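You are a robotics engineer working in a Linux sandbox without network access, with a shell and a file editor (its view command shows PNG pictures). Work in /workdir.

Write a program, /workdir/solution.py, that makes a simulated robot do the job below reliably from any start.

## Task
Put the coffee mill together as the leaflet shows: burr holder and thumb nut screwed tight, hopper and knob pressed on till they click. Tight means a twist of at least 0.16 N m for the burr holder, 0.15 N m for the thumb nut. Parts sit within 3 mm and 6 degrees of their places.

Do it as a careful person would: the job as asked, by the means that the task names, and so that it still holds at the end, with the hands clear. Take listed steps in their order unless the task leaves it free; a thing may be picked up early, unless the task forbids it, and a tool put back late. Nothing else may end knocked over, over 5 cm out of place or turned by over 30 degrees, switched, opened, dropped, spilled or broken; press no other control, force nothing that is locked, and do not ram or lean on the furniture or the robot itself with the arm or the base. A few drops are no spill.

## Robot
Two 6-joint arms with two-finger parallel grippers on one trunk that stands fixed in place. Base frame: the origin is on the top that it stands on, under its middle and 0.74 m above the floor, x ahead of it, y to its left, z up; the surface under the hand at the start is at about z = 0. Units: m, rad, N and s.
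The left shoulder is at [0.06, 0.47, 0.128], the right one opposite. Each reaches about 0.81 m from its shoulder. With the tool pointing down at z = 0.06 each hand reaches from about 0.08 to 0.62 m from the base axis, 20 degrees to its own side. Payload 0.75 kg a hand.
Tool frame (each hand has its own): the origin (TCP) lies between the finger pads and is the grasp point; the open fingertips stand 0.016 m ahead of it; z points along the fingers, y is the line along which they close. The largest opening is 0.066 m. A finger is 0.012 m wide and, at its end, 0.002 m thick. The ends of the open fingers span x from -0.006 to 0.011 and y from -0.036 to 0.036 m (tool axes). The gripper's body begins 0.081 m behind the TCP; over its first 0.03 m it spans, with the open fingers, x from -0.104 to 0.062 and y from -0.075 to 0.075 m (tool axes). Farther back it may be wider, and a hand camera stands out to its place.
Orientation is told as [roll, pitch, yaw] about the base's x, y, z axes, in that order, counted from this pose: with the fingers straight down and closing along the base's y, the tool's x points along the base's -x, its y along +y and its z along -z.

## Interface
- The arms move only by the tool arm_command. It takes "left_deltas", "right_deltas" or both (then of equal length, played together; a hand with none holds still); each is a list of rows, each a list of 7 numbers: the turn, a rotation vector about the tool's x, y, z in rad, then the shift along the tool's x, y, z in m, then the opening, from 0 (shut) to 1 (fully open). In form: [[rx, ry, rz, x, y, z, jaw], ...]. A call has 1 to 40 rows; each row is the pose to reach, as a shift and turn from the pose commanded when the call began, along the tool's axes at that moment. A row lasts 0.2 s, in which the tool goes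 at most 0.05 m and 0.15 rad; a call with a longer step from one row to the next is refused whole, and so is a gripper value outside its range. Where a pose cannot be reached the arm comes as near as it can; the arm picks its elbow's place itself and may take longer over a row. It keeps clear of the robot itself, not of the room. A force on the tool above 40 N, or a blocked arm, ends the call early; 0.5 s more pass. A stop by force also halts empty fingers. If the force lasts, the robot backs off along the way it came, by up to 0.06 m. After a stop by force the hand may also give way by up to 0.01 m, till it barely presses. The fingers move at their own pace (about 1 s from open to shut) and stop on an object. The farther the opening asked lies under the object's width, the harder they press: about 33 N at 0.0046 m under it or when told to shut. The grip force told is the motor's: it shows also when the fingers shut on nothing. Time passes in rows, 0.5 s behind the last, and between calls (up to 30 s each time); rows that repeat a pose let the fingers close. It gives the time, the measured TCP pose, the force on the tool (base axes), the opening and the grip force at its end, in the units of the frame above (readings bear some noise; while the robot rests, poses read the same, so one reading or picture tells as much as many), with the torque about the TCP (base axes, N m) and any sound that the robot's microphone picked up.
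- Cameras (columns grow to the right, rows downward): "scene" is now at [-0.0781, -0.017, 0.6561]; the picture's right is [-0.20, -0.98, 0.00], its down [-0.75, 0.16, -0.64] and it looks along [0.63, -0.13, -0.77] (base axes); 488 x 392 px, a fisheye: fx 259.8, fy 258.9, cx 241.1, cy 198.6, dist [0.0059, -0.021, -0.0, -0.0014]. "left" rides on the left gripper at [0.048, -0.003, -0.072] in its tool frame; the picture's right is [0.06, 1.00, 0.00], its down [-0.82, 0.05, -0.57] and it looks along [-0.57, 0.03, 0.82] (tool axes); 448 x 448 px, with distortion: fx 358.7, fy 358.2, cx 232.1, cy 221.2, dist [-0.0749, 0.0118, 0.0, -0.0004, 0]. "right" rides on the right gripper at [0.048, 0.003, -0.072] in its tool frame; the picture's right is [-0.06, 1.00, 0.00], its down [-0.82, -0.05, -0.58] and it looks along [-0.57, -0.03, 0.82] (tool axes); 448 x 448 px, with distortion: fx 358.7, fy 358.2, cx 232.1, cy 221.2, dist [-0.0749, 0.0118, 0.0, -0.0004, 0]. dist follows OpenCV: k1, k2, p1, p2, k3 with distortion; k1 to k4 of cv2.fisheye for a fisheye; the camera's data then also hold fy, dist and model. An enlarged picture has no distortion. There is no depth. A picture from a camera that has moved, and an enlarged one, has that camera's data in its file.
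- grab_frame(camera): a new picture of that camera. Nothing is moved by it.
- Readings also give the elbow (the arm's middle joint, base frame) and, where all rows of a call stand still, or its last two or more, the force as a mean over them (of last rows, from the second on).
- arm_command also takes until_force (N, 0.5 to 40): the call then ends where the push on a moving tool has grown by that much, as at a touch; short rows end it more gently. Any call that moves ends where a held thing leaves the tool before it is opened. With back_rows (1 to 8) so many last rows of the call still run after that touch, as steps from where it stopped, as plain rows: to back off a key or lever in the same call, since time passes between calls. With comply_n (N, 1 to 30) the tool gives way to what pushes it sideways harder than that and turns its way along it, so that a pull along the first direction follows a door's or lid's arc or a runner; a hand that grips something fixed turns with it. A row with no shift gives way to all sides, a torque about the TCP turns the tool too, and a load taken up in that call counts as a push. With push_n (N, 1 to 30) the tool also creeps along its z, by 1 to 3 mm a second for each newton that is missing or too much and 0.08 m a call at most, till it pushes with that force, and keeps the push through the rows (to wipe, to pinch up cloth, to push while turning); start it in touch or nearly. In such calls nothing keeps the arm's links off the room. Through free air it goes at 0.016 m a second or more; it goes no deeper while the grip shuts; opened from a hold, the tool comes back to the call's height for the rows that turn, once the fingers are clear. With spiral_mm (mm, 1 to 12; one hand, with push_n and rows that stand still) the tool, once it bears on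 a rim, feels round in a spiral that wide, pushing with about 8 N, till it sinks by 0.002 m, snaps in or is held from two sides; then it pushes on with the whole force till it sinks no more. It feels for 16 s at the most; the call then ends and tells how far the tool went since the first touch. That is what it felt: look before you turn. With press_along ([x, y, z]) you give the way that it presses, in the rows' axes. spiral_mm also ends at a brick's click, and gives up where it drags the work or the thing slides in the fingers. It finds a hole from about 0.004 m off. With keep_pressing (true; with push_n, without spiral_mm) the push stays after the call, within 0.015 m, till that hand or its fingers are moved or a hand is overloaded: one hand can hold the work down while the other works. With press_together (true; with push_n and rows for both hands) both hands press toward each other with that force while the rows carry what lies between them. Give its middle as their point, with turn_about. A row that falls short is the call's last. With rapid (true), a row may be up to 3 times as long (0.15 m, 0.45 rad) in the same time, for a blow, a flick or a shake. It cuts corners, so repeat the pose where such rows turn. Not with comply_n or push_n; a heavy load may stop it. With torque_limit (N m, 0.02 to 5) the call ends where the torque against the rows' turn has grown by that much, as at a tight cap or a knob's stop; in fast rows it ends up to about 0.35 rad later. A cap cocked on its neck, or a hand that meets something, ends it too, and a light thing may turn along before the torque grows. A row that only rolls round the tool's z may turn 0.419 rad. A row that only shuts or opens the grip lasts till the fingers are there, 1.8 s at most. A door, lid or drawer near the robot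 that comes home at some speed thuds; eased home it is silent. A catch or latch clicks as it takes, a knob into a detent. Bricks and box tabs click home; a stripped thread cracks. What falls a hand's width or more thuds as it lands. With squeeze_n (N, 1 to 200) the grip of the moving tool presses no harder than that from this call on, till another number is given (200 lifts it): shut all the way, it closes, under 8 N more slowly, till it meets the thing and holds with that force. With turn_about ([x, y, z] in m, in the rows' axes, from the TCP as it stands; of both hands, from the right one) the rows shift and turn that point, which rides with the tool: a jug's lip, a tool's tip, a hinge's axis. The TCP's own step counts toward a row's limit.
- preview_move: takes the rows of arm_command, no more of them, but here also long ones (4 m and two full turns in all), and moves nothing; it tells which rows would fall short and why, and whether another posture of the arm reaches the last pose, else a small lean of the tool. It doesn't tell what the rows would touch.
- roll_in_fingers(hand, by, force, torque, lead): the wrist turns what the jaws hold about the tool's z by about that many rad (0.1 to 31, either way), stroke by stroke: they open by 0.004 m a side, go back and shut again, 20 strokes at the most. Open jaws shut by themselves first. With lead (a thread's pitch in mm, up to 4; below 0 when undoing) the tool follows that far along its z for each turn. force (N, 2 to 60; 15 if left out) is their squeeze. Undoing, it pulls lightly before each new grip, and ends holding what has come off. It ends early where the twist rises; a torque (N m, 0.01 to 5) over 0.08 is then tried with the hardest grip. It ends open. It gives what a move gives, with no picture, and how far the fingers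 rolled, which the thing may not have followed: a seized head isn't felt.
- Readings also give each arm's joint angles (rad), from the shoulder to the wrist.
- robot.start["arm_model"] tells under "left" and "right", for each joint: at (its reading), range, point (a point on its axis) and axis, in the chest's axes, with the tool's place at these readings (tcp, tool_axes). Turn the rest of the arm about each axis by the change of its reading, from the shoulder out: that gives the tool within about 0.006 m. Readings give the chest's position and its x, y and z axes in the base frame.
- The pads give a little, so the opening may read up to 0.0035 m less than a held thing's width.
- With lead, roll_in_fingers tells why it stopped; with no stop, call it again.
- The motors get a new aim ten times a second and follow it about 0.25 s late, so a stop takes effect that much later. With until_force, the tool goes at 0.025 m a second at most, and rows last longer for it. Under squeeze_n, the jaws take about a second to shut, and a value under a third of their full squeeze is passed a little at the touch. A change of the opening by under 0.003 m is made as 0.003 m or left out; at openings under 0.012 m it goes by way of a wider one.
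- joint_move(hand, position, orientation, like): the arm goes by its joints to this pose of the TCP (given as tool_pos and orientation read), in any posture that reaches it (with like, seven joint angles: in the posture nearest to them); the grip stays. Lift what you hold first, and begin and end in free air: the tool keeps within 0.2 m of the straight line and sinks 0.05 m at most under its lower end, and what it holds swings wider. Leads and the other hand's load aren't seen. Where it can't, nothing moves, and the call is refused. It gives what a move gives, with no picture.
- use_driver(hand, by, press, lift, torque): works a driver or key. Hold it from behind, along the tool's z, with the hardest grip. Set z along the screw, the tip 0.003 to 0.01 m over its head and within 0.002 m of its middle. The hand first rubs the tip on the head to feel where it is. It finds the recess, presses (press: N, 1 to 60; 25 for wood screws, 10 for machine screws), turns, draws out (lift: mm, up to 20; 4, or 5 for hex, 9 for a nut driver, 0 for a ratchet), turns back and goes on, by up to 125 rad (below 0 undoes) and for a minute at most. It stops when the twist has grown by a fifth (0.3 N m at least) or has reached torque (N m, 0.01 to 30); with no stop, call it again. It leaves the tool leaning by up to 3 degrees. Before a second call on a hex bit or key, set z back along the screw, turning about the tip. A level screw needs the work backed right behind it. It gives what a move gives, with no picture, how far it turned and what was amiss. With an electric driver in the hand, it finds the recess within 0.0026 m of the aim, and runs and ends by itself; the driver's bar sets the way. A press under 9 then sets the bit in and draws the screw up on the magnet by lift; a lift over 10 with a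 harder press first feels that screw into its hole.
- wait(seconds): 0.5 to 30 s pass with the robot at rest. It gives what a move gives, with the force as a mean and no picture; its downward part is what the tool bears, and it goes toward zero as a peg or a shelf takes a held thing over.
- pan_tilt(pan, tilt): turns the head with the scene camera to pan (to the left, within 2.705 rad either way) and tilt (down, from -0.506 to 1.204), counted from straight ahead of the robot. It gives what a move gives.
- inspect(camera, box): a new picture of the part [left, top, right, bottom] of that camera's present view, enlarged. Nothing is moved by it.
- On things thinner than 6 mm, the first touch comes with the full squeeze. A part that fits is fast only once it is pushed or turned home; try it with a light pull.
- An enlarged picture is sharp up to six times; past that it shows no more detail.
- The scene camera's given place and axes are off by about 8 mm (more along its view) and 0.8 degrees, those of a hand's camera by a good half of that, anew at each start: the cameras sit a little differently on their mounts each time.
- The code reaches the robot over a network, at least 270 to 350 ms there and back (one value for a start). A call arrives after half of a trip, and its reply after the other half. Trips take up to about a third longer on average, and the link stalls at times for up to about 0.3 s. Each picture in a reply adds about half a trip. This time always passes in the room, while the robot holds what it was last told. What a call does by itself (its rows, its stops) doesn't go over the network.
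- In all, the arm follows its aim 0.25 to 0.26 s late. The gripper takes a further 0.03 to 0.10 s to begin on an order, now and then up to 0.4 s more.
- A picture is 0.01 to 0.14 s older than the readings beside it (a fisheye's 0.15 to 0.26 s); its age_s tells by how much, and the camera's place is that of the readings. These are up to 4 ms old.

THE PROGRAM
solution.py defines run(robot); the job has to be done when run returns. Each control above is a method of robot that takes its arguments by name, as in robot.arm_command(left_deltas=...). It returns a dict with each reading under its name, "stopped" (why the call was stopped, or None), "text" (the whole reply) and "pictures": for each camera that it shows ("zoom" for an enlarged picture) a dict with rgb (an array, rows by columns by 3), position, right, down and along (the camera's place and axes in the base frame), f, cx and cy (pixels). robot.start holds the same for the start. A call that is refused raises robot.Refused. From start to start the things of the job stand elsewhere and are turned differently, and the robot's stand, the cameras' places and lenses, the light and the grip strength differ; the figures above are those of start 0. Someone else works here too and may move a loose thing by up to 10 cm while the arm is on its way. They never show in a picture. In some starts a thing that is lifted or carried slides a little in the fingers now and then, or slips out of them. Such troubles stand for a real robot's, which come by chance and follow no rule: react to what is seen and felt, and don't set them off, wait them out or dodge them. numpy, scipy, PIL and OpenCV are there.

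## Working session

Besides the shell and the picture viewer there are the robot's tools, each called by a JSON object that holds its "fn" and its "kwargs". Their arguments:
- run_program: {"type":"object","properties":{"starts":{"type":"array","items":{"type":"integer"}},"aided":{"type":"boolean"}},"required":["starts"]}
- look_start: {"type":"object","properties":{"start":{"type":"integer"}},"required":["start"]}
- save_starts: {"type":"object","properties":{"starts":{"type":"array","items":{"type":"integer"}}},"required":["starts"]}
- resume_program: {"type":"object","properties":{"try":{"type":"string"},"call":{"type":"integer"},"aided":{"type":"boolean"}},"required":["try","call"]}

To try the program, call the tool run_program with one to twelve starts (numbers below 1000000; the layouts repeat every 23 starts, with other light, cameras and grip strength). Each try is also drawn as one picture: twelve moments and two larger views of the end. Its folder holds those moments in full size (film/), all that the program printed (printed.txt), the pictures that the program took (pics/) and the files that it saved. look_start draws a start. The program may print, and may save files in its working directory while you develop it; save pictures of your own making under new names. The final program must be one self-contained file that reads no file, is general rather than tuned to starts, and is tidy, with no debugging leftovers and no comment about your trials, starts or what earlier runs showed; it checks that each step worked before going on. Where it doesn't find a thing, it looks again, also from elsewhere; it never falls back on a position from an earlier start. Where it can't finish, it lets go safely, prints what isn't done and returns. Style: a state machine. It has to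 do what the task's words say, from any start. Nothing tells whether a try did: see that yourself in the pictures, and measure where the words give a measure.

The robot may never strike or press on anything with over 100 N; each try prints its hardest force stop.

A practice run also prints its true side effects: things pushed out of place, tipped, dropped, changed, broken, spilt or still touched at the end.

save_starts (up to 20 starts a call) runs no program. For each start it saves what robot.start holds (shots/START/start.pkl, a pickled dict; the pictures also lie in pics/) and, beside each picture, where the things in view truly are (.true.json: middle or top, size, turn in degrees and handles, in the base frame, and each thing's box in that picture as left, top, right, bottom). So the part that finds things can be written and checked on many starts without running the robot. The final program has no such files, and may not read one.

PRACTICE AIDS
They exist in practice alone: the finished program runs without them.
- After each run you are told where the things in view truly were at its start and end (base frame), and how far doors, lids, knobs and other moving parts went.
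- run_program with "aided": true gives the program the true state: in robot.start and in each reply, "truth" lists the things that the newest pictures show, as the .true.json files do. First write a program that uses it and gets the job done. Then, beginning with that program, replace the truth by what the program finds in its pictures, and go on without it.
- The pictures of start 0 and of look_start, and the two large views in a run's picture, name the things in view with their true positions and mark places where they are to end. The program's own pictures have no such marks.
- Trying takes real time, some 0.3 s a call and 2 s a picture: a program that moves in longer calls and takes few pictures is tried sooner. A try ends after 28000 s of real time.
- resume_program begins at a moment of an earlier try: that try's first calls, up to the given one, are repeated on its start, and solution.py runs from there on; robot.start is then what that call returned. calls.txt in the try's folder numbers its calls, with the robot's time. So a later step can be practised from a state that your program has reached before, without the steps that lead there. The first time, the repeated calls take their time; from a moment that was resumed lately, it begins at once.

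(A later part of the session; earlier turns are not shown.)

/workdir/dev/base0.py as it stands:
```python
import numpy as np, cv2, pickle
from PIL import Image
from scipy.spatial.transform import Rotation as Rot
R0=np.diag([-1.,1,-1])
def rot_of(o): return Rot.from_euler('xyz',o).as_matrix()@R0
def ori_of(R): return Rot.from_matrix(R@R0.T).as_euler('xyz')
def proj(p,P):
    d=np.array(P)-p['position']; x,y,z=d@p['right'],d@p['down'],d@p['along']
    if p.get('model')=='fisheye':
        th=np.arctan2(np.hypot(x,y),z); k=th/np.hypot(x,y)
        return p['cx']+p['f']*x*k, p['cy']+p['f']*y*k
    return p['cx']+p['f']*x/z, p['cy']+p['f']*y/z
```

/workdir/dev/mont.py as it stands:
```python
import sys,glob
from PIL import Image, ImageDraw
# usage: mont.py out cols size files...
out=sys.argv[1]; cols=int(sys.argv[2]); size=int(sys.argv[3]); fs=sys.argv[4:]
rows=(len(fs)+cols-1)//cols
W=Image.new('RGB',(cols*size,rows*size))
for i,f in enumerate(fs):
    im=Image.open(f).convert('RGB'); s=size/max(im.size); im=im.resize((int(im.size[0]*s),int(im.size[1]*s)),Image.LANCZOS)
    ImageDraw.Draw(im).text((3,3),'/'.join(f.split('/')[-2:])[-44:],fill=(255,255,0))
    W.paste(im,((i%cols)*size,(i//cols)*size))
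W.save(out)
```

```bash
cd /workdir; head -42 runs/005_start2/printed.txt | sed 's/  */ /g' | cut -c1-140; ls -l --time-style=full-iso runs/005_start2 | head
```

```text
[1278. 483. 0. 993. 0. 1686. 1274.]
jm 3.3 cmd [0. 0. 0.] pos [ 0.8 -3.7 -5.8] ori [-1.1 0.3 0.1] dq [0. 0. 0. 0. 0. 0.] F [-2.5, -7.9, -3.0] []
w 7.1 cmd [0. 0. 0.] pos [ 0.1 -2.3 -5.7] ori [-0.9 0.2 0.1] dq [ 3. 4. -5. 0. -2. 4.] F [-1.7, -5.4, -1.4] []
 8.2 cmd [2. 0. 0.] pos [ 0.2 -2. -5.7] ori [-0.9 0.2 0.1] dq [ 3. 6. -7. 0. -2. 4.] F [-3.3, -8.2, -3.2] []
 9.3 cmd [4. 0. 0.] pos [ 2.4 -1.7 -5.6] ori [-0.8 0.2 0. ] dq [ -2. 7. -10. 0. -2. 2.] F [-2.7, -7.3, -2.8] []
 10.3 cmd [6. 0. 0.] pos [ 4.4 -1.6 -6. ] ori [-0.8 0.2 0. ] dq [ -6. 11. -16. 0. -2. -3.] F [-3.1, -8.1, -2.8] []
 11.4 cmd [8. 0. 0.] pos [ 6.3 -1.1 -6.4] ori [-0.8 0.2 0. ] dq [ -9. 14. -19. 0. -2. -5.] F [-3.3, -8.9, -3.8] []
 12.4 cmd [6. 0. 0.] pos [ 6.7 -1. -6.5] ori [-0.8 0.2 0. ] dq [ -9. 14. -21. 0. -2. -7.] F [-0.5, -1.3, 1.0] []
 13.5 cmd [4. 0. 0.] pos [ 5.1 -0.6 -6.6] ori [-0.8 0.2 0.1] dq [ -7. 14. -21. 0. -2. -5.] F [-0.4, -1.6, 0.4] []
 14.7 cmd [2. 0. 0.] pos [ 3.1 0.2 -6.9] ori [-0.8 0.2 0.1] dq [ -2. 16. -21. 0. 0. 0.] F [0.3, 2.5, 2.6] []
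 15.8 cmd [0. 0. 0.] pos [ 1.4 0.2 -8.1] ori [-1. 0.2 0.1] dq [ 1. 16. -17. 0. -2. 4.] F [1.4, 2.4, 2.6] []
 16.8 cmd [-2. 0. 0.] pos [ -0.4 0.1 -10.1] ori [-1.2 0.3 0.1] dq [ 5. 16. -10. 0. -5. 7.] F [0.8, 4.4, 3.1] []
 17.8 cmd [-4. 0. 0.] pos [ -2.3 0.6 -10.1] ori [-1.2 0.3 0.1] dq [ 8. 16. -9. 0. -5. 11.] F [0.9, 3.8, 1.8] []
 19.0 cmd [-6. 0. 0.] pos [ -4.1 0.8 -12.2] ori [-1.4 0.3 0.1] dq [12. 16. -3. 0. -7. 14.] F [2.4, 5.0, 2.4] []
 20.1 cmd [-8. 0. 0.] pos [ -6.2 1. -12.4] ori [-1.5 0.3 0. ] dq [17. 16. -2. 0. -7. 19.] F [1.5, 4.9, 2.3] []
 21.1 cmd [-6. 0. 0.] pos [ -6.4 1. -12.7] ori [-1.5 0.3 0. ] dq [17. 16. -2. 0. -9. 19.] F [0.8, 4.4, 1.9] []
 22.1 cmd [-4. 0. 0.] pos [ -5.3 0.6 -12.7] ori [-1.5 0.3 -0.1] dq [14. 16. 0. 0. -9. 19.] F [-0.2, -0.3, -0.1] []
 23.2 cmd [-2. 0. 0.] pos [ -3.2 -0.1 -12.6] ori [-1.5 0.4 -0.1] dq [10. 16. -2. 0. -9. 14.] F [-1.3, -1.9, -2.7] []
 24.2 cmd [0. 0. 0.] pos [ -1.4 -0.5 -12.3] ori [-1.4 0.4 -0.1] dq [ 7. 14. -2. 0. -9. 11.] F [-2.4, -5.5, -3.4] []
w 30.0 cmd [0. 0. 0.] pos [ -0.5 0.2 -11.3] ori [-1.3 0.3 -0.1] dq [ 5. 16. -5. 0. -7. 11.] F [-1.2, -2.7, -0.7] []
 31.2 cmd [0. 2. 0.] pos [-0.7 0.7 -8.7] ori [-1. 0.2 -0.1] dq [ 5. 16. -14. 0. -4. 11.] F [-2.9, -8.0, -3.3] []
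 32.2 cmd [0. 4. 0.] pos [-0.2 2.3 -6.2] ori [-0.8 0.2 -0.1] dq [ 5. 20. -30. 0. 3. 11.] F [-2.7, -8.3, -3.0] []
 33.2 cmd [0. 6. 0.] pos [ 0.4 3.9 -6.1] ori [-0.7 0.1 -0.1] dq [ 5. 28. -44. 0. 7. 11.] F [-2.5, -8.2, -3.0] []
 34.3 cmd [0. 8. 0.] pos [ 0.6 6. -6.2] ori [-0.7 0.2 0. ] dq [ 7. 39. -59. 0. 14. 11.] F [-2.9, -9.1, -3.3] []
 35.4 cmd [0. 6. 0.] pos [ 0.5 6.1 -6.2] ori [-0.7 0.1 0. ] dq [ 7. 39. -61. 0. 14. 11.] F [0.5, 1.7, 1.3] []
 36.4 cmd [0. 4. 0.] pos [ 0.2 5. -10.1] ori [-1.2 0.3 0. ] dq [ 7. 39. -49. 0. 10. 11.] F [2.5, 5.1, 2.8] []
 37.5 cmd [0. 2. 0.] pos [ -0.4 3.3 -16.2] ori [-1.8 0.5 0. ] dq [ 7. 39. -28. 0. 2. 11.] F [1.8, 6.9, 2.2] []
 38.5 cmd [0. 0. 0.] pos [ -0.3 2.1 -18.5] ori [-2.2 0.6 -0.1] dq [ 5. 39. -19. 0. 0. 9.] F [2.2, 8.7, 2.2] []
 39.5 cmd [ 0. -2. 0.] pos [ -0.4 0.7 -22.3] ori [-2.6 0.7 -0.1] dq [ 5. 39. -5. 0. -5. 9.] F [2.5, 10.1, 1.2] []
 40.6 cmd [ 0. -4. 0.] pos [ -0.1 -1.3 -22.3] ori [-2.6 0.7 -0.1] dq [ 3. 30. 9. 0. -12. 7.] F [1.7, 9.9, 2.7] []
 41.6 cmd [ 0. -6. 0.] pos [ 0.2 -3.1 -22.7] ori [-2.5 0.7 0. ] dq [ 1. 21. 25. 0. -19. 5.] F [2.8, 9.7, 2.8] []
 42.6 cmd [ 0. -8. 0.] pos [ -0.3 -5.3 -22.2] ori [-2.6 0.7 0. ] dq [ 1. 13. 37. 0. -24. 5.] F [1.8, 9.2, 2.0] []
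 43.6 cmd [ 0. -6. 0.] pos [ 0. -5.4 -22.3] ori [-2.5 0.7 0. ] dq [ 1. 11. 38. 0. -24. 4.] F [0.2, 0.6, -2.2] []
 44.7 cmd [ 0. -4. 0.] pos [ 0.4 -3.9 -17.9] ori [-2. 0.5 0. ] dq [ 1. 11. 25. 0. -19. 4.] F [-1.7, -4.2, -3.0] []
 45.8 cmd [ 0. -2. 0.] pos [ 0.7 -2.8 -14.9] ori [-1.7 0.4 0. ] dq [ 1. 11. 16. 0. -16. 4.] F [-1.3, -5.0, -2.7] []
 46.8 cmd [0. 0. 0.] pos [ 1. -1.6 -10.5] ori [-1.2 0.3 0. ] dq [ 1. 11. 0. 0. -9. 4.] F [-2.1, -7.2, -2.8] []
w 52.7 cmd [0. 0. 0.] pos [ 0.5 -0.9 -9.7] ori [-1.1 0.3 0.1] dq [ 3. 11. -5. 0. -7. 4.] F [-0.7, -3.3, -1.4] []
 53.7 cmd [0. 0. 2.] pos [ 0.2 -1.1 -8.5] ori [-1.2 0.3 0.1] dq [ 3. 11. -9. 0. -2. 4.] F [-1.2, -7.1, -3.7] []
 54.8 cmd [0. 0. 4.] pos [ 0.4 -1.6 -6.8] ori [-1.2 0.3 0.1] dq [ 3. 13. -14. 0. 3. 4.] F [-2.2, -7.4, -3.8] []
 55.8 cmd [0. 0. 6.] pos [ 0.4 -0.8 -2.5] ori [-0.9 0.2 0.1] dq [ 3. 13. -28. 0. 14. 4.] F [-2.5, -7.8, -3.0] []
 56.9 cmd [0. 0. 8.] pos [ 0.2 -1.3 -1.1] ori [-1. 0.2 0.1] dq [ 3. 13. -33. 0. 19. 4.] F [-3.0, -8.3, -3.4] []
 58.0 cmd [0. 0. 6.] pos [ 0.2 -1.1 -0.9] ori [-1. 0.2 0.1] dq [ 3. 13. -35. 0. 19. 4.] F [-0.6, -1.5, 1.0] []
total 1040
-rw-r--r-- 1 agent agent    1144 1970-01-01 00:00:00.000000000 +0000 calls.txt
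drwxr-xr-x 2 agent agent    4096 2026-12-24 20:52:25.393433846 +0000 film
-rw-r--r-- 1 agent agent 1038195 1970-01-01 00:00:00.000000000 +0000 film.png
drwxr-xr-x 2 agent agent    4096 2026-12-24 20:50:44.946654255 +0000 pics
-rw-r--r-- 1 agent agent    7321 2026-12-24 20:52:15.255359252 +0000 printed.txt
-rw-r--r-- 1 agent agent    1479 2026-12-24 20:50:44.431390465 +0000 solution.py
```

```bash
cd /workdir; cat dev/base0.py > solution.py; cat >> solution.py <<'EOF'
def run(robot):
    T={t['name']:t for t in robot.start['truth']}
    rng=np.random.default_rng(1)
    log=[]
    for hand,names in (('left',['burr holder','ring burr','thumb nut','crank knob']),('right',['mill spindle','mill hopper','mill crank'])):
        sg=1 if hand=='left' else -1
        other='right' if hand=='left' else 'left'
        robot.joint_move(hand=other,position=[0.2,-sg*0.55,0.3],orientation=[0,0,0])
        c=np.mean([T[n]['centre'] for n in names],axis=0)
        k=0
        for trial in range(200):
            if k>=14: break
            yaw=rng.uniform(-1.3,1.3); pitch=rng.choice([0,0,0,0.3,-0.3]); roll=rng.choice([0,0,0,0.3,-0.3]); dist=rng.uniform(0.22,0.34)
            if k%4==3: yaw+=sg*1.2
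            R=rot_of([roll,pitch,yaw])
            cam=np.array([0.048,0,-0.072]); al=np.array([-0.45,0,0.89])
            pos=c-R@(cam+al*dist)
            if pos[2]<0.14 or pos[0]>0.36 or pos[0]<0.14 or np.hypot(pos[0]-0.06,pos[1]-sg*0.47)>0.52: continue
            try:
                r=robot.joint_move(hand=hand,position=list(pos),orientation=[roll,pitch,yaw])
            except robot.Refused as e:
                print('refused',e); continue
            r=robot.wait(seconds=0.5)
            g=robot.grab_frame(camera=hand)
            log.append(dict(hand=hand,r=r,pic=g['pictures'][hand],cmd=(pos,[roll,pitch,yaw])))
            k+=1
    print(g.keys())
    pickle.dump(dict(start=robot.start,log=log),open('cal.pkl','wb'))
EOF
```

```text
(no output)
```

{"fn": "run_program", "kwargs": {"starts": [2,10,13,18], "aided": true}}

```text
start 2: the program ran to its end; ended at 116 s after 86 calls; force stops 0; side effects: none; picture: runs/006_start2/film.png
truly, at the start (base frame, m): coffee mill jar middle [0.295, -0.132, 0.036], turned 67.0 degrees; mill spindle middle [0.403, -0.272, 0.045], turned 73.0 degrees; ring burr middle [0.372, 0.181, 0.015], turned 142.0 degrees; mill crank middle [0.305, -0.294, 0.017], turned -103.0 degrees; burr holder middle [0.323, 0.071, 0.019], turned 112.0 degrees; mill hopper middle [0.373, -0.357, 0.029], turned 73.0 degrees; thumb nut middle [0.407, 0.102, 0.013], turned 112.0 degrees; crank knob middle [0.286, 0.153, 0.021], turned 112.0 degrees; dish tray middle [0.346, 0.125, 0.006], turned -68.0 degrees; dish tray middle [0.345, -0.306, 0.006], turned -107.0 degrees; leaflet middle [0.592, -0.2, 0.133], turned -86.0 degrees
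truly, at the end (base frame, m): coffee mill jar middle [0.295, -0.132, 0.036], turned 67.0 degrees; mill spindle middle [0.403, -0.272, 0.045], turned 73.0 degrees; ring burr middle [0.372, 0.181, 0.015], turned 142.0 degrees; mill crank middle [0.305, -0.294, 0.017], turned -103.0 degrees; burr holder middle [0.323, 0.071, 0.019], turned 112.0 degrees; mill hopper middle [0.373, -0.357, 0.029], turned 73.0 degrees; thumb nut middle [0.407, 0.102, 0.013], turned 112.0 degrees; crank knob middle [0.286, 0.153, 0.021], turned 112.0 degrees; dish tray middle [0.345, -0.306, 0.006], turned -107.0 degrees; leaflet middle [0.592, -0.2, 0.133], turned -86.0 degrees; checked tea towel middle [0.309, 0.545, 0.021], its own corners [[0.298, 0.549, 0.001], [0.382, 0.611, 0.001], [0.266, 0.634, 0.001], [0.289, 0.378, 0.001]], 29% lying open; dish tray middle [0.346, 0.125, 0.006], turned -68.0 degrees
dict_keys(['stopped', 'text', 'taken', 'truth', 'pictures'])

start 10: the program ran to its end; ended at 116 s after 86 calls; force stops 0; side effects: none; picture: runs/006_start10/film.png
truly, at the start (base frame, m): coffee mill jar middle [0.276, -0.106, 0.036], turned 48.0 degrees; mill spindle middle [0.367, -0.298, 0.045], turned 95.0 degrees; ring burr middle [0.362, 0.214, 0.015], turned 122.0 degrees; mill crank middle [0.284, -0.356, 0.017], turned -81.0 degrees; burr holder middle [0.277, 0.128, 0.019], turned 92.0 degrees; mill hopper middle [0.372, -0.388, 0.029], turned 95.0 degrees; thumb nut middle [0.367, 0.127, 0.013], turned 92.0 degrees; crank knob middle [0.272, 0.218, 0.021], turned 92.0 degrees; dish tray middle [0.318, 0.171, 0.006], turned -88.0 degrees; leaflet middle [0.597, -0.071, 0.133], turned -88.0 degrees; dish tray middle [0.326,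 -0.352, 0.006], turned -85.0 degrees
truly, at the end (base frame, m): coffee mill jar middle [0.276, -0.106, 0.036], turned 48.0 degrees; mill spindle middle [0.367, -0.298, 0.045], turned 95.0 degrees; ring burr middle [0.362, 0.214, 0.015], turned 122.0 degrees; mill crank middle [0.284, -0.356, 0.017], turned -81.0 degrees; burr holder middle [0.277, 0.128, 0.019], turned 92.0 degrees; mill hopper middle [0.372, -0.388, 0.029], turned 95.0 degrees; thumb nut middle [0.367, 0.127, 0.013], turned 92.0 degrees; crank knob middle [0.272, 0.218, 0.021], turned 92.0 degrees; dish tray middle [0.326, -0.352, 0.006], turned -85.0 degrees; checked tea towel middle [0.309, 0.544, 0.021], its own corners [[0.298, 0.549, 0.001], [0.382, 0.611, 0.001], [0.266, 0.634, 0.001], [0.289, 0.378, 0.001]], 29% lying open; leaflet middle [0.597, -0.071, 0.133], turned -88.0 degrees
dict_keys(['stopped', 'text', 'taken', 'truth', 'pictures'])

start 13: the program ran to its end; ended at 122 s after 86 calls; force stops 0; side effects: none; picture: runs/006_start13/film.png
truly, at the start (base frame, m): coffee mill jar middle [0.334, -0.035, 0.036], turned 61.0 degrees; mill spindle middle [0.402, -0.262, 0.045], turned 74.0 degrees; ring burr middle [0.391, 0.244, 0.015], turned 120.0 degrees; mill crank middle [0.305, -0.287, 0.017], turned -102.0 degrees; burr holder middle [0.304, 0.16, 0.019], turned 90.0 degrees; mill hopper middle [0.375, -0.348, 0.029], turned 74.0 degrees; thumb nut middle [0.394, 0.157, 0.013], turned 90.0 degrees; crank knob middle [0.301, 0.25, 0.021], turned 90.0 degrees; dish tray middle [0.346, 0.202, 0.006], turned -90.0 degrees; leaflet middle [0.596, 0.053, 0.133], turned -88.0 degrees; dish tray middle [0.345, -0.298, 0.006], turned -106.0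 degrees; checked tea towel middle [0.309, 0.595, 0.021], its own corners [[0.298, 0.599, 0.001], [0.382, 0.661, 0.001], [0.266, 0.684, 0.001], [0.289, 0.428, 0.001]], 29% lying open
truly, at the end (base frame, m): coffee mill jar middle [0.334, -0.035, 0.036], turned 61.0 degrees; mill spindle middle [0.402, -0.262, 0.045], turned 74.0 degrees; ring burr middle [0.391, 0.244, 0.015], turned 120.0 degrees; mill crank middle [0.305, -0.287, 0.017], turned -102.0 degrees; burr holder middle [0.304, 0.16, 0.019], turned 90.0 degrees; mill hopper middle [0.375, -0.348, 0.029], turned 74.0 degrees; thumb nut middle [0.394, 0.157, 0.013], turned 90.0 degrees; crank knob middle [0.301, 0.25, 0.021], turned 90.0 degrees; dish tray middle [0.345, -0.298, 0.006], turned -106.0 degrees; checked tea towel middle [0.309, 0.595, 0.021], its own corners [[0.298, 0.599, 0.001], [0.382, 0.661, 0.001], [0.266, 0.684, 0.001], [0.289, 0.428, 0.001]], 29% lying open; leaflet middle [0.596, 0.053, 0.133], turned -88.0 degrees
dict_keys(['stopped', 'text', 'taken', 'truth', 'pictures'])

start 18: the program ran to its end; ended at 115 s after 86 calls; force stops 0; side effects: none; picture: runs/006_start18/film.png
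truly, at the start (base frame, m): coffee mill jar middle [0.292, -0.074, 0.036], turned 53.0 degrees; mill spindle middle [0.365, -0.24, 0.045], turned 88.0 degrees; ring burr middle [0.377, 0.216, 0.015], turned 125.0 degrees; mill crank middle [0.276, -0.287, 0.017], turned -88.0 degrees; burr holder middle [0.297, 0.125, 0.019], turned 95.0 degrees; mill hopper middle [0.359, -0.33, 0.029], turned 88.0 degrees; thumb nut middle [0.387, 0.129, 0.013], turned 95.0 degrees; crank knob middle [0.287, 0.214, 0.021], turned 95.0 degrees; dish tray middle [0.335, 0.17, 0.006], turned -85.0 degrees; leaflet middle [0.557, 0.044, 0.133], turned -91.0 degrees; dish tray middle [0.318, -0.288, 0.006], turned -92.0 degrees
truly, at the end (base frame, m): coffee mill jar middle [0.292, -0.074, 0.036], turned 53.0 degrees; mill spindle middle [0.365, -0.24, 0.045], turned 88.0 degrees; ring burr middle [0.377, 0.216, 0.015], turned 125.0 degrees; mill crank middle [0.276, -0.287, 0.017], turned -88.0 degrees; burr holder middle [0.297, 0.125, 0.019], turned 95.0 degrees; mill hopper middle [0.359, -0.33, 0.029], turned 88.0 degrees; thumb nut middle [0.387, 0.129, 0.013], turned 95.0 degrees; crank knob middle [0.287, 0.214, 0.021], turned 95.0 degrees; dish tray middle [0.318, -0.288, 0.006], turned -92.0 degrees; checked tea towel middle [0.309, 0.594, 0.021], its own corners [[0.298, 0.599, 0.001], [0.382, 0.661, 0.001], [0.266, 0.684, 0.001], [0.289, 0.428, 0.001]], 29% lying open; leaflet middle [0.557, 0.044, 0.133], turned -91.0 degrees; dish tray middle [0.335, 0.17, 0.006], turned -85.0 degrees
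dict_keys(['stopped', 'text', 'taken', 'truth', 'pictures'])
```

```bash
cd /workdir; ls runs
```

```text
003_start1
004_start2
005_start2
006_start10
006_start13
006_start18
006_start2
```

```bash
cd /workdir; cat > dev/vision.py <<'EOF'
import numpy as np, cv2
from scipy.spatial.transform import Rotation as Rot
MM=1e-3
def unit(v):
    v=np.asarray(v,float); return v/np.linalg.norm(v,axis=-1,keepdims=True)
def turn(v): return Rot.from_rotvec(np.asarray(v,float)).as_matrix()
def rotvec(R): return Rot.from_matrix(R).as_rotvec()
def about_z(a): return turn([0,0,a])

class Shape:
    """Edges and solid faces of a part, in its own frame (z up from its foot)."""
    def __init__(self):
        self.rings=[]; self.cones=[]; self.faces=[]; self.lines=[]; self.boxes=[]
    def lathe(self,profile,edges=None,at=(0,0),outline=True,solid=True):
        pts=np.array(profile,float)*MM; at=np.array([at[0],at[1],0.])*MM
        for i,(r,z) in enumerate(pts):
            if r>0 and (edges is None or i in edges): self.rings.append((at,r,z))
        for a,b in zip(pts[:-1],pts[1:]):
            if solid: self.faces.append((at,*a,*b))
            if outline and b[1]-a[1]>2*MM: self.cones.append((at,*a,*b))
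        return self
    def box(self,low,high,edges=True):
        low,high=np.array(low,float)*MM,np.array(high,float)*MM
        self.boxes.append((low,high))
        if edges:
            for k in range(3):
                for a in (low,high):
                    for b in (low,high):
                        p=np.zeros(3); p[(k+1)%3]=a[(k+1)%3]; p[(k+2)%3]=b[(k+2)%3]
                        q=p.copy(); p[k]=low[k]; q[k]=high[k]
                        self.lines.append((p,q))
        return self
    def add(self,other,z):
        up=np.array([0,0,z])
        self.rings+=[(a,r,h+z) for a,r,h in other.rings]
        self.cones+=[(a,r0,z0+z,r1,z1+z) for a,r0,z0,r1,z1 in other.cones]
        self.faces+=[(a,r0,z0+z,r1,z1+z) for a,r0,z0,r1,z1 in other.faces]
        self.lines+=[(p+up,q+up) for p,q in other.lines]
        self.boxes+=[(p+up,q+up) for p,q in other.boxes]
        return self
    def outline(self,eye,step):
        """Points on the edges as seen from eye, with their tangents."""
        P,T,K=[],[],[]
        for i,(at,r,z) in enumerate(self.rings):
            a=np.linspace(0,2*np.pi,max(10,int(2*np.pi*r/step)),endpoint=False)
            c,s=np.cos(a),np.sin(a)
            P.append(at+np.c_[r*c,r*s,z+0*a]); T.append(np.c_[-s,c,0*a]); K.append(np.full(len(a),i))
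        lines=[(p,q,200+i) for i,(p,q) in enumerate(self.lines)]
        for i,(at,r0,z0,r1,z1) in enumerate(self.cones):
            d=eye-at
            c=(r0+(r1-r0)*(d[2]-z0)/(z1-z0))/max(np.hypot(d[0],d[1]),1e-9)
            if abs(c)<1:
                for a in np.arctan2(d[1],d[0])+np.array([-1,1])*np.arccos(c):
                    e=np.array([np.cos(a),np.sin(a),0])
                    lines.append((at+r0*e+[0,0,z0],at+r1*e+[0,0,z1],100+i))
        for p,q,k in lines:
            n=max(2,int(np.linalg.norm(q-p)/step))
            P.append(p+np.outer((np.arange(n)+0.5)/n,q-p)); T.append(np.tile(unit(q-p),(n,1))); K.append(np.full(n,k))
        return np.vstack(P),np.vstack(T),np.concatenate(K)
    def hides(self,P,eye):
        """Which of the points this shape hides from eye."""
        D=eye-P; L=np.linalg.norm(D,axis=1); D=D/L[:,None]
        hid=np.zeros(len(P),bool); near=0.6*MM
        with np.errstate(all='ignore'):
            for at,r0,z0,r1,z1 in self.faces:
                Q=P-at
                if abs(z1-z0)<1e-6:
                    t=(z0-Q[:,2])/D[:,2]
                    r=np.hypot(Q[:,0]+t*D[:,0],Q[:,1]+t*D[:,1])
                    hid|=(t>near)&(t<L)&(r>min(r0,r1))&(r<max(r0,r1))
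                    continue
                k=(r1-r0)/(z1-z0); r=r0+k*(Q[:,2]-z0)-np.sign(z1-z0)*0.03*MM; dr=k*D[:,2]
                a=D[:,0]**2+D[:,1]**2-dr**2; b=Q[:,0]*D[:,0]+Q[:,1]*D[:,1]-r*dr; c=Q[:,0]**2+Q[:,1]**2-r**2
                root=np.sqrt(b*b-a*c)
                for t in ((-b-root)/a,(-b+root)/a):
                    z=Q[:,2]+t*D[:,2]
                    hid|=(t>near)&(t<L)&(z>min(z0,z1))&(z<max(z0,z1))
            for low,high in self.boxes:
                a,b=(low+0.03*MM-P)/D,(high-0.03*MM-P)/D
                t0,t1=np.minimum(a,b).max(1),np.maximum(a,b).min(1)
                hid|=(t1>t0)&(t1>0)&(t0<L)
        return hid

class Placed:
    """A pose that pictures may correct; slack is how far it may be off: shifts, then turns, in base axes."""
    def __init__(self,R,p,slack):
        self.R,self.p=np.array(R,float),np.array(p,float)
        self.trust(slack)
    def trust(self,slack):
        self.R0,self.p0,self.slack=self.R.copy(),self.p.copy(),np.maximum(np.array(slack,float),1e-7)
    def local(self,P): return (P-self.p)@self.R
    def world(self,P): return np.asarray(P)@self.R.T+self.p
    def drift(self): return np.r_[self.p-self.p0,rotvec(self.R@self.R0.T)]

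class Body(Placed):
    def __init__(self,shape,R,p,slack):
        super().__init__(R,p,slack); self.shape=shape

class Picture:
    def __init__(self,pic):
        self.rgb=np.asarray(pic['rgb']); self.smooth=cv2.GaussianBlur(self.rgb.astype(np.float32),(0,0),0.8)
        self.f=np.array([pic['f'],pic.get('fy',pic['f'])]); self.c=np.array([pic['cx'],pic['cy']])
        self.dist=np.array(pic.get('dist',np.zeros(5)),float); self.fisheye=pic.get('model')=='fisheye'
        self.size=np.array(self.rgb.shape[1::-1])
    def project(self,P):
        P=np.atleast_2d(P); k=self.dist
        if self.fisheye:
            r=np.maximum(np.hypot(P[:,0],P[:,1]),1e-9); a=np.arctan2(r,P[:,2])
            xy=P[:,:2]*(a*(1+k[0]*a**2+k[1]*a**4+k[2]*a**6+k[3]*a**8)/r)[:,None]
        else:
            xy=np.clip(P[:,:2]/np.maximum(P[:,2:],1e-4),-1.5,1.5); x,y=xy.T; s=x*x+y*y
            xy=xy*(1+k[0]*s+k[1]*s*s)[:,None]+np.c_[2*k[2]*x*y+k[3]*(s+2*x*x),k[2]*(s+2*y*y)+2*k[3]*x*y]
        return xy*self.f+self.c
    def inside(self,uv,margin=2):
        return np.all((uv>margin)&(uv<self.size-1-margin),axis=-1)
    def sample(self,uv):
        uv=uv.astype(np.float32)
        return cv2.remap(self.smooth,uv[...,0],uv[...,1],cv2.INTER_LINEAR,borderMode=cv2.BORDER_REPLICATE)

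class View(Placed):
    def __init__(self,pic,slack):
        R=Rot.from_matrix(np.c_[pic['right'],pic['down'],pic['along']]).as_matrix()
        super().__init__(R,pic['position'],slack); self.pic=Picture(pic)
    def pixel(self,P): return self.pic.project(self.local(np.atleast_2d(P)))

def visible_edges(view,body,bodies,spacing=4.0):
    eye=body.local(view.p)
    scale=view.pic.f[0]/np.linalg.norm(eye)
    P,T,K=body.shape.outline(eye,spacing/scale)
    W=body.world(P)
    keep=view.pic.inside(view.pixel(W))
    for b in bodies:
        keep[keep]=~b.shape.hides(b.local(W[keep]),b.local(view.p))
    P,T,K,W=P[keep],T[keep],K[keep],W[keep]
    uv=view.pixel(W); t=view.pixel(W+1e-5*T@body.R.T)-uv
    t/=np.maximum(np.linalg.norm(t,axis=1,keepdims=True),1e-12)
    return P,uv,np.c_[-t[:,1],t[:,0]],K

def find_edges(pic,uv,n,reach):
    """Along each normal: how far the nearest clear edge is, and its contrast."""
    s=np.arange(-np.ceil(reach)-2,np.ceil(reach)+2.1,0.5)
    t=np.c_[n[:,1],-n[:,0]]
    line=sum(pic.sample((uv+k*t)[:,None]+s[None,:,None]*n[:,None]) for k in (-1.3,0,1.3))/3
    g=np.linalg.norm(line[:,2:]-line[:,:-2],axis=2); s=s[1:-1]
    rel=g/(np.linalg.norm(line[:,1:-1],axis=2)+25)
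    peak=np.zeros_like(g,bool); peak[:,1:-1]=(g[:,1:-1]>=g[:,:-2])&(g[:,1:-1]>g[:,2:])
    merit=peak*np.minimum(rel,0.06)*np.exp(-0.5*(s/(0.7*reach))**2)
    i=np.clip(merit.argmax(1),1,len(s)-2); k=np.arange(len(uv))
    a,b,c=g[k,i-1],g[k,i],g[k,i+1]
    off=s[i]+0.5*np.clip(0.5*(a-c)/np.minimum(a-2*b+c,-1e-6),-1,1)
    return off,rel[k,i]*peak[k,i]

def adjust(views,bodies,reaches=(6,4,3,2,1.5,1.5),seen=None):
    """Moves views and bodies till the bodies' edges lie on the pictures' edges."""
    things=list(views)+list(bodies); N=6*len(things)
    for reach in reaches:
        obs=[]
        for i,v in enumerate(views):
            for j,b in enumerate(bodies):
                if seen is not None and b not in seen: continue
                P,uv,n,K=visible_edges(v,b,bodies)
                if len(P)<4: continue
                off,con=find_edges(v.pic,uv,n,reach)
                obs.append((i,len(views)+j,P,uv+off[:,None]*n,n,np.clip((con-0.012)/0.04,0,1),K))
        for _ in range(3):
            slack=np.concatenate([t.slack for t in things])
            H=np.diag(1/slack**2); g=-np.concatenate([t.drift() for t in things])/slack**2
            res=[]
            for i,j,P,goal,n,w,K in obs:
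                v,b=things[i],things[j]
                W=b.world(P); uv=v.pixel(W)
                d=np.stack([((v.pixel(W+e*1e-5)-uv)*n).sum(1)/1e-5 for e in np.eye(3)],1)
                r=((goal-uv)*n).sum(1); res.append(r)
                J=np.c_[-d,-np.cross(W-v.p,d),d,np.cross(W-b.p,d)]
                w=w/(1+(r/(0.3*reach))**2)**2
                ix=np.r_[6*i:6*i+6,6*j:6*j+6]
                H[np.ix_(ix,ix)]+=J.T@(J*w[:,None]); g[ix]+=J.T@(w*r)
            step=slack*np.linalg.solve(H*np.outer(slack,slack),g*slack)
            for t,d in zip(things,step.reshape(-1,6)):
                t.p=t.p+d[:3]; t.R=turn(d[3:])@t.R
    return obs,res

def search(view,body,bodies,radius,shift=None):
    """Best shift (pixels) of the body's outline over the picture within radius, and its score."""
    P,uv,n,K=visible_edges(view,body,bodies,spacing=3.0)
    if len(P)<10: return np.zeros(2),0.0,None
    pic=view.pic
    if not hasattr(pic,'tensor'):
        im=cv2.GaussianBlur(pic.smooth,(0,0),0.8); lum=np.linalg.norm(im,axis=2)+25
        gx=cv2.Sobel(im,cv2.CV_32F,1,0)/8; gy=cv2.Sobel(im,cv2.CV_32F,0,1)/8
        a,b=(gx*gx-gy*gy).sum(2),2*(gx*gy).sum(2); m=np.hypot(a,b)+1e-9
        s=np.tanh(np.sqrt(m)/lum/0.05)/m
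        pic.tensor=[cv2.GaussianBlur(c*s,(0,0),1.0) for c in (a,b)]
    radius=int(radius); pad=radius+1
    A,B=[np.pad(c,pad) for c in pic.tensor]
    score=np.zeros((2*radius+1,)*2,np.float32)
    for (u,v),(nx,ny) in zip(np.round(uv).astype(int)+1,n):
        w=np.s_[v:v+2*radius+1,u:u+2*radius+1]
        score+=np.float32(nx*nx-ny*ny)*A[w]+np.float32(2*nx*ny)*B[w]
    score/=len(uv)
    v,u=np.unravel_index(score.argmax(),score.shape)
    return np.array([u,v],float)-radius,float(score[v,u]),score

def draw(view,bodies,scale=2,crop=None):
    im=cv2.resize(view.pic.rgb,None,fx=scale,fy=scale,interpolation=cv2.INTER_CUBIC)
    for b in bodies:
        P,uv,n,K=visible_edges(view,b,bodies,spacing=max(2,7/scale))
        for u,v in (uv+0.5)*scale-0.5: cv2.circle(im,(int(round(u*4)),int(round(v*4))),3,(0,255,255),-1,cv2.LINE_AA,2)
    return im
EOF
cat > dev/shapes.py <<'EOF'
from vision import *
S={}
S['coffee mill jar']=Shape().lathe([(0,0),(30,0),(30,5),(29,5),(29,60),(24,60),(24,72),(21,72),(21,60),(0,60)],edges=[1,2,4,6,7])
S['burr holder']=Shape().lathe([(0,0),(28.7,0),(29,14),(29,17),(24.4,17),(24.4,29),(21,29),(21,17),(15.5,17),(15.5,14),(10.7,14),(10.7,17),(0,17)],edges=[1,3,5,6,8,11])
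S['mill spindle']=Shape().lathe([(0,0),(12.5,0),(12.5,5),(6,18),(5,18),(5,60),(3,60),(3,70),(3,82),(0,83)],edges=[1,2,5])
S['ring burr']=Shape().lathe([(0,0),(19.5,0),(19.5,22),(13.5,22),(9,14),(0,14)],edges=[1,2,3,4])
S['mill hopper']=Shape().lathe([(0,0),(29,0),(29,50),(25.5,50),(25.5,0)],edges=[1,2,3]).lathe([(6.3,42),(10.3,42),(10.3,50),(6.3,50),(6.3,42)],edges=[1,2,3])
S['thumb nut']=Shape().lathe([(0,0),(12,0),(12,14),(7.7,18),(0,18)],edges=[1,2,3])
S['crank knob']=Shape().lathe([(0,0),(9,0),(14,22),(14,29),(8.4,33),(0,33)],edges=[1,2,3,4])
S['mill crank']=Shape().box((-50,-9,0),(-32,9,10)).box((-32,-5,0),(33,5,5)).lathe([(0,0),(10,0),(10,5),(3,5),(3,25),(0,26)],edges=[1,2],at=(40,0))
EOF
cat > dev/fit1.py <<'EOF'
import sys,json,glob; sys.path.insert(0,'dev')
from shapes import *
from PIL import Image
T={t['name']:t for t in json.load(open('shots/2/pics/000_scene.true.json'))['things']}
zs=sorted(glob.glob('runs/004_start2/pics/*zoom.png'))
names=['burr holder','ring burr','thumb nut','crank knob','mill spindle','mill hopper','mill crank','coffee mill jar']
for i,z in enumerate(zs):
    n=names[i//2]; pic=json.load(open(z[:-3]+'json')); pic['rgb']=np.array(Image.open(z).convert('RGB'))
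    t=T[n]
    v=View(pic,[.01]*3+[.05]*3); b=Body(S[n],about_z(np.radians(t['yaw'])),[*t['centre'][:2],t['foot_top_z'][0]],[0]*6)
    d,s,_=search(v,b,[b],120)
    v.R=v.R@turn([d[1]/v.pic.f[0],-d[0]/v.pic.f[0],0])
    adjust([v],[b],reaches=(16,12,8,6,4,3))
    print(n,d,round(s,2),np.round(v.drift()[:3]*1000,1),np.round(np.degrees(v.drift()[3:]),1))
    Image.fromarray(draw(v,[b],1)).save(f'/tmp/o_{i:02d}.png')
EOF
python3 dev/fit1.py; python3 dev/mont.py /tmp/m1.png 4 448 /tmp/o_*.png
```

```text
burr holder [ 9. 13.] 0.5 [-0.2 -6.4 -5.1] [ 1.5  0.7 -0.3]
burr holder [-15.  19.] 0.56 [-3.7  4.5  1.1] [-2.3  0.6  0.8]
ring burr [15.  8.] 0.82 [ 7.2 -7.5  1.1] [ 1.6  2.6 -0.2]
ring burr [-13.  13.] 0.51 [-19.5  -0.5  10.8] [-1.1  2.1 -0.1]
thumb nut [ 1. 25.] 0.6 [ 8.4 -7.7  3.5] [ 2.3  3.4 -0.2]
thumb nut [-27.  24.] 0.51 [-7.3  3.4 -1.7] [-1.4 -0.9  0.7]
crank knob [33. 16.] 0.26 [-11.3  -5.9  12.7] [ 0.8 -2.4 -0.1]
crank knob [-15.  31.] 0.39 [-10.2   4.1  -0.6] [-2.2 -0.7  0.9]
mill spindle [31.  0.] 0.64 [-4.5 -0.7 -0.7] [-1.9 -1.  -0. ]
mill spindle [36. -4.] 0.56 [ 2.3 -4.4 -2.1] [-0.8  0.  -0.9]
mill hopper [32. -2.] 0.34 [ 1.2 -4.3  7.7] [-0.6  0.3 -0.1]
mill hopper [ 47. -13.] 0.55 [-13.1  -2.8   1.6] [-0.9 -1.4 -0.6]
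mill crank [34. -3.] 0.58 [ 8.5 -0.8 -4.3] [-2.7  2.4 -0.4]
mill crank [ 36. -10.] 0.47 [-3.2 -2.6  1.4] [-1.5 -1.  -1.3]
coffee mill jar [52. -9.] 0.32 [-10.6   3.4  -0.3] [-4.4 -4.1  0. ]
coffee mill jar [ 50. -36.] 0.29 [-22.7  -3.6  -1.6] [-1.6 -4.7 -0.8]
```

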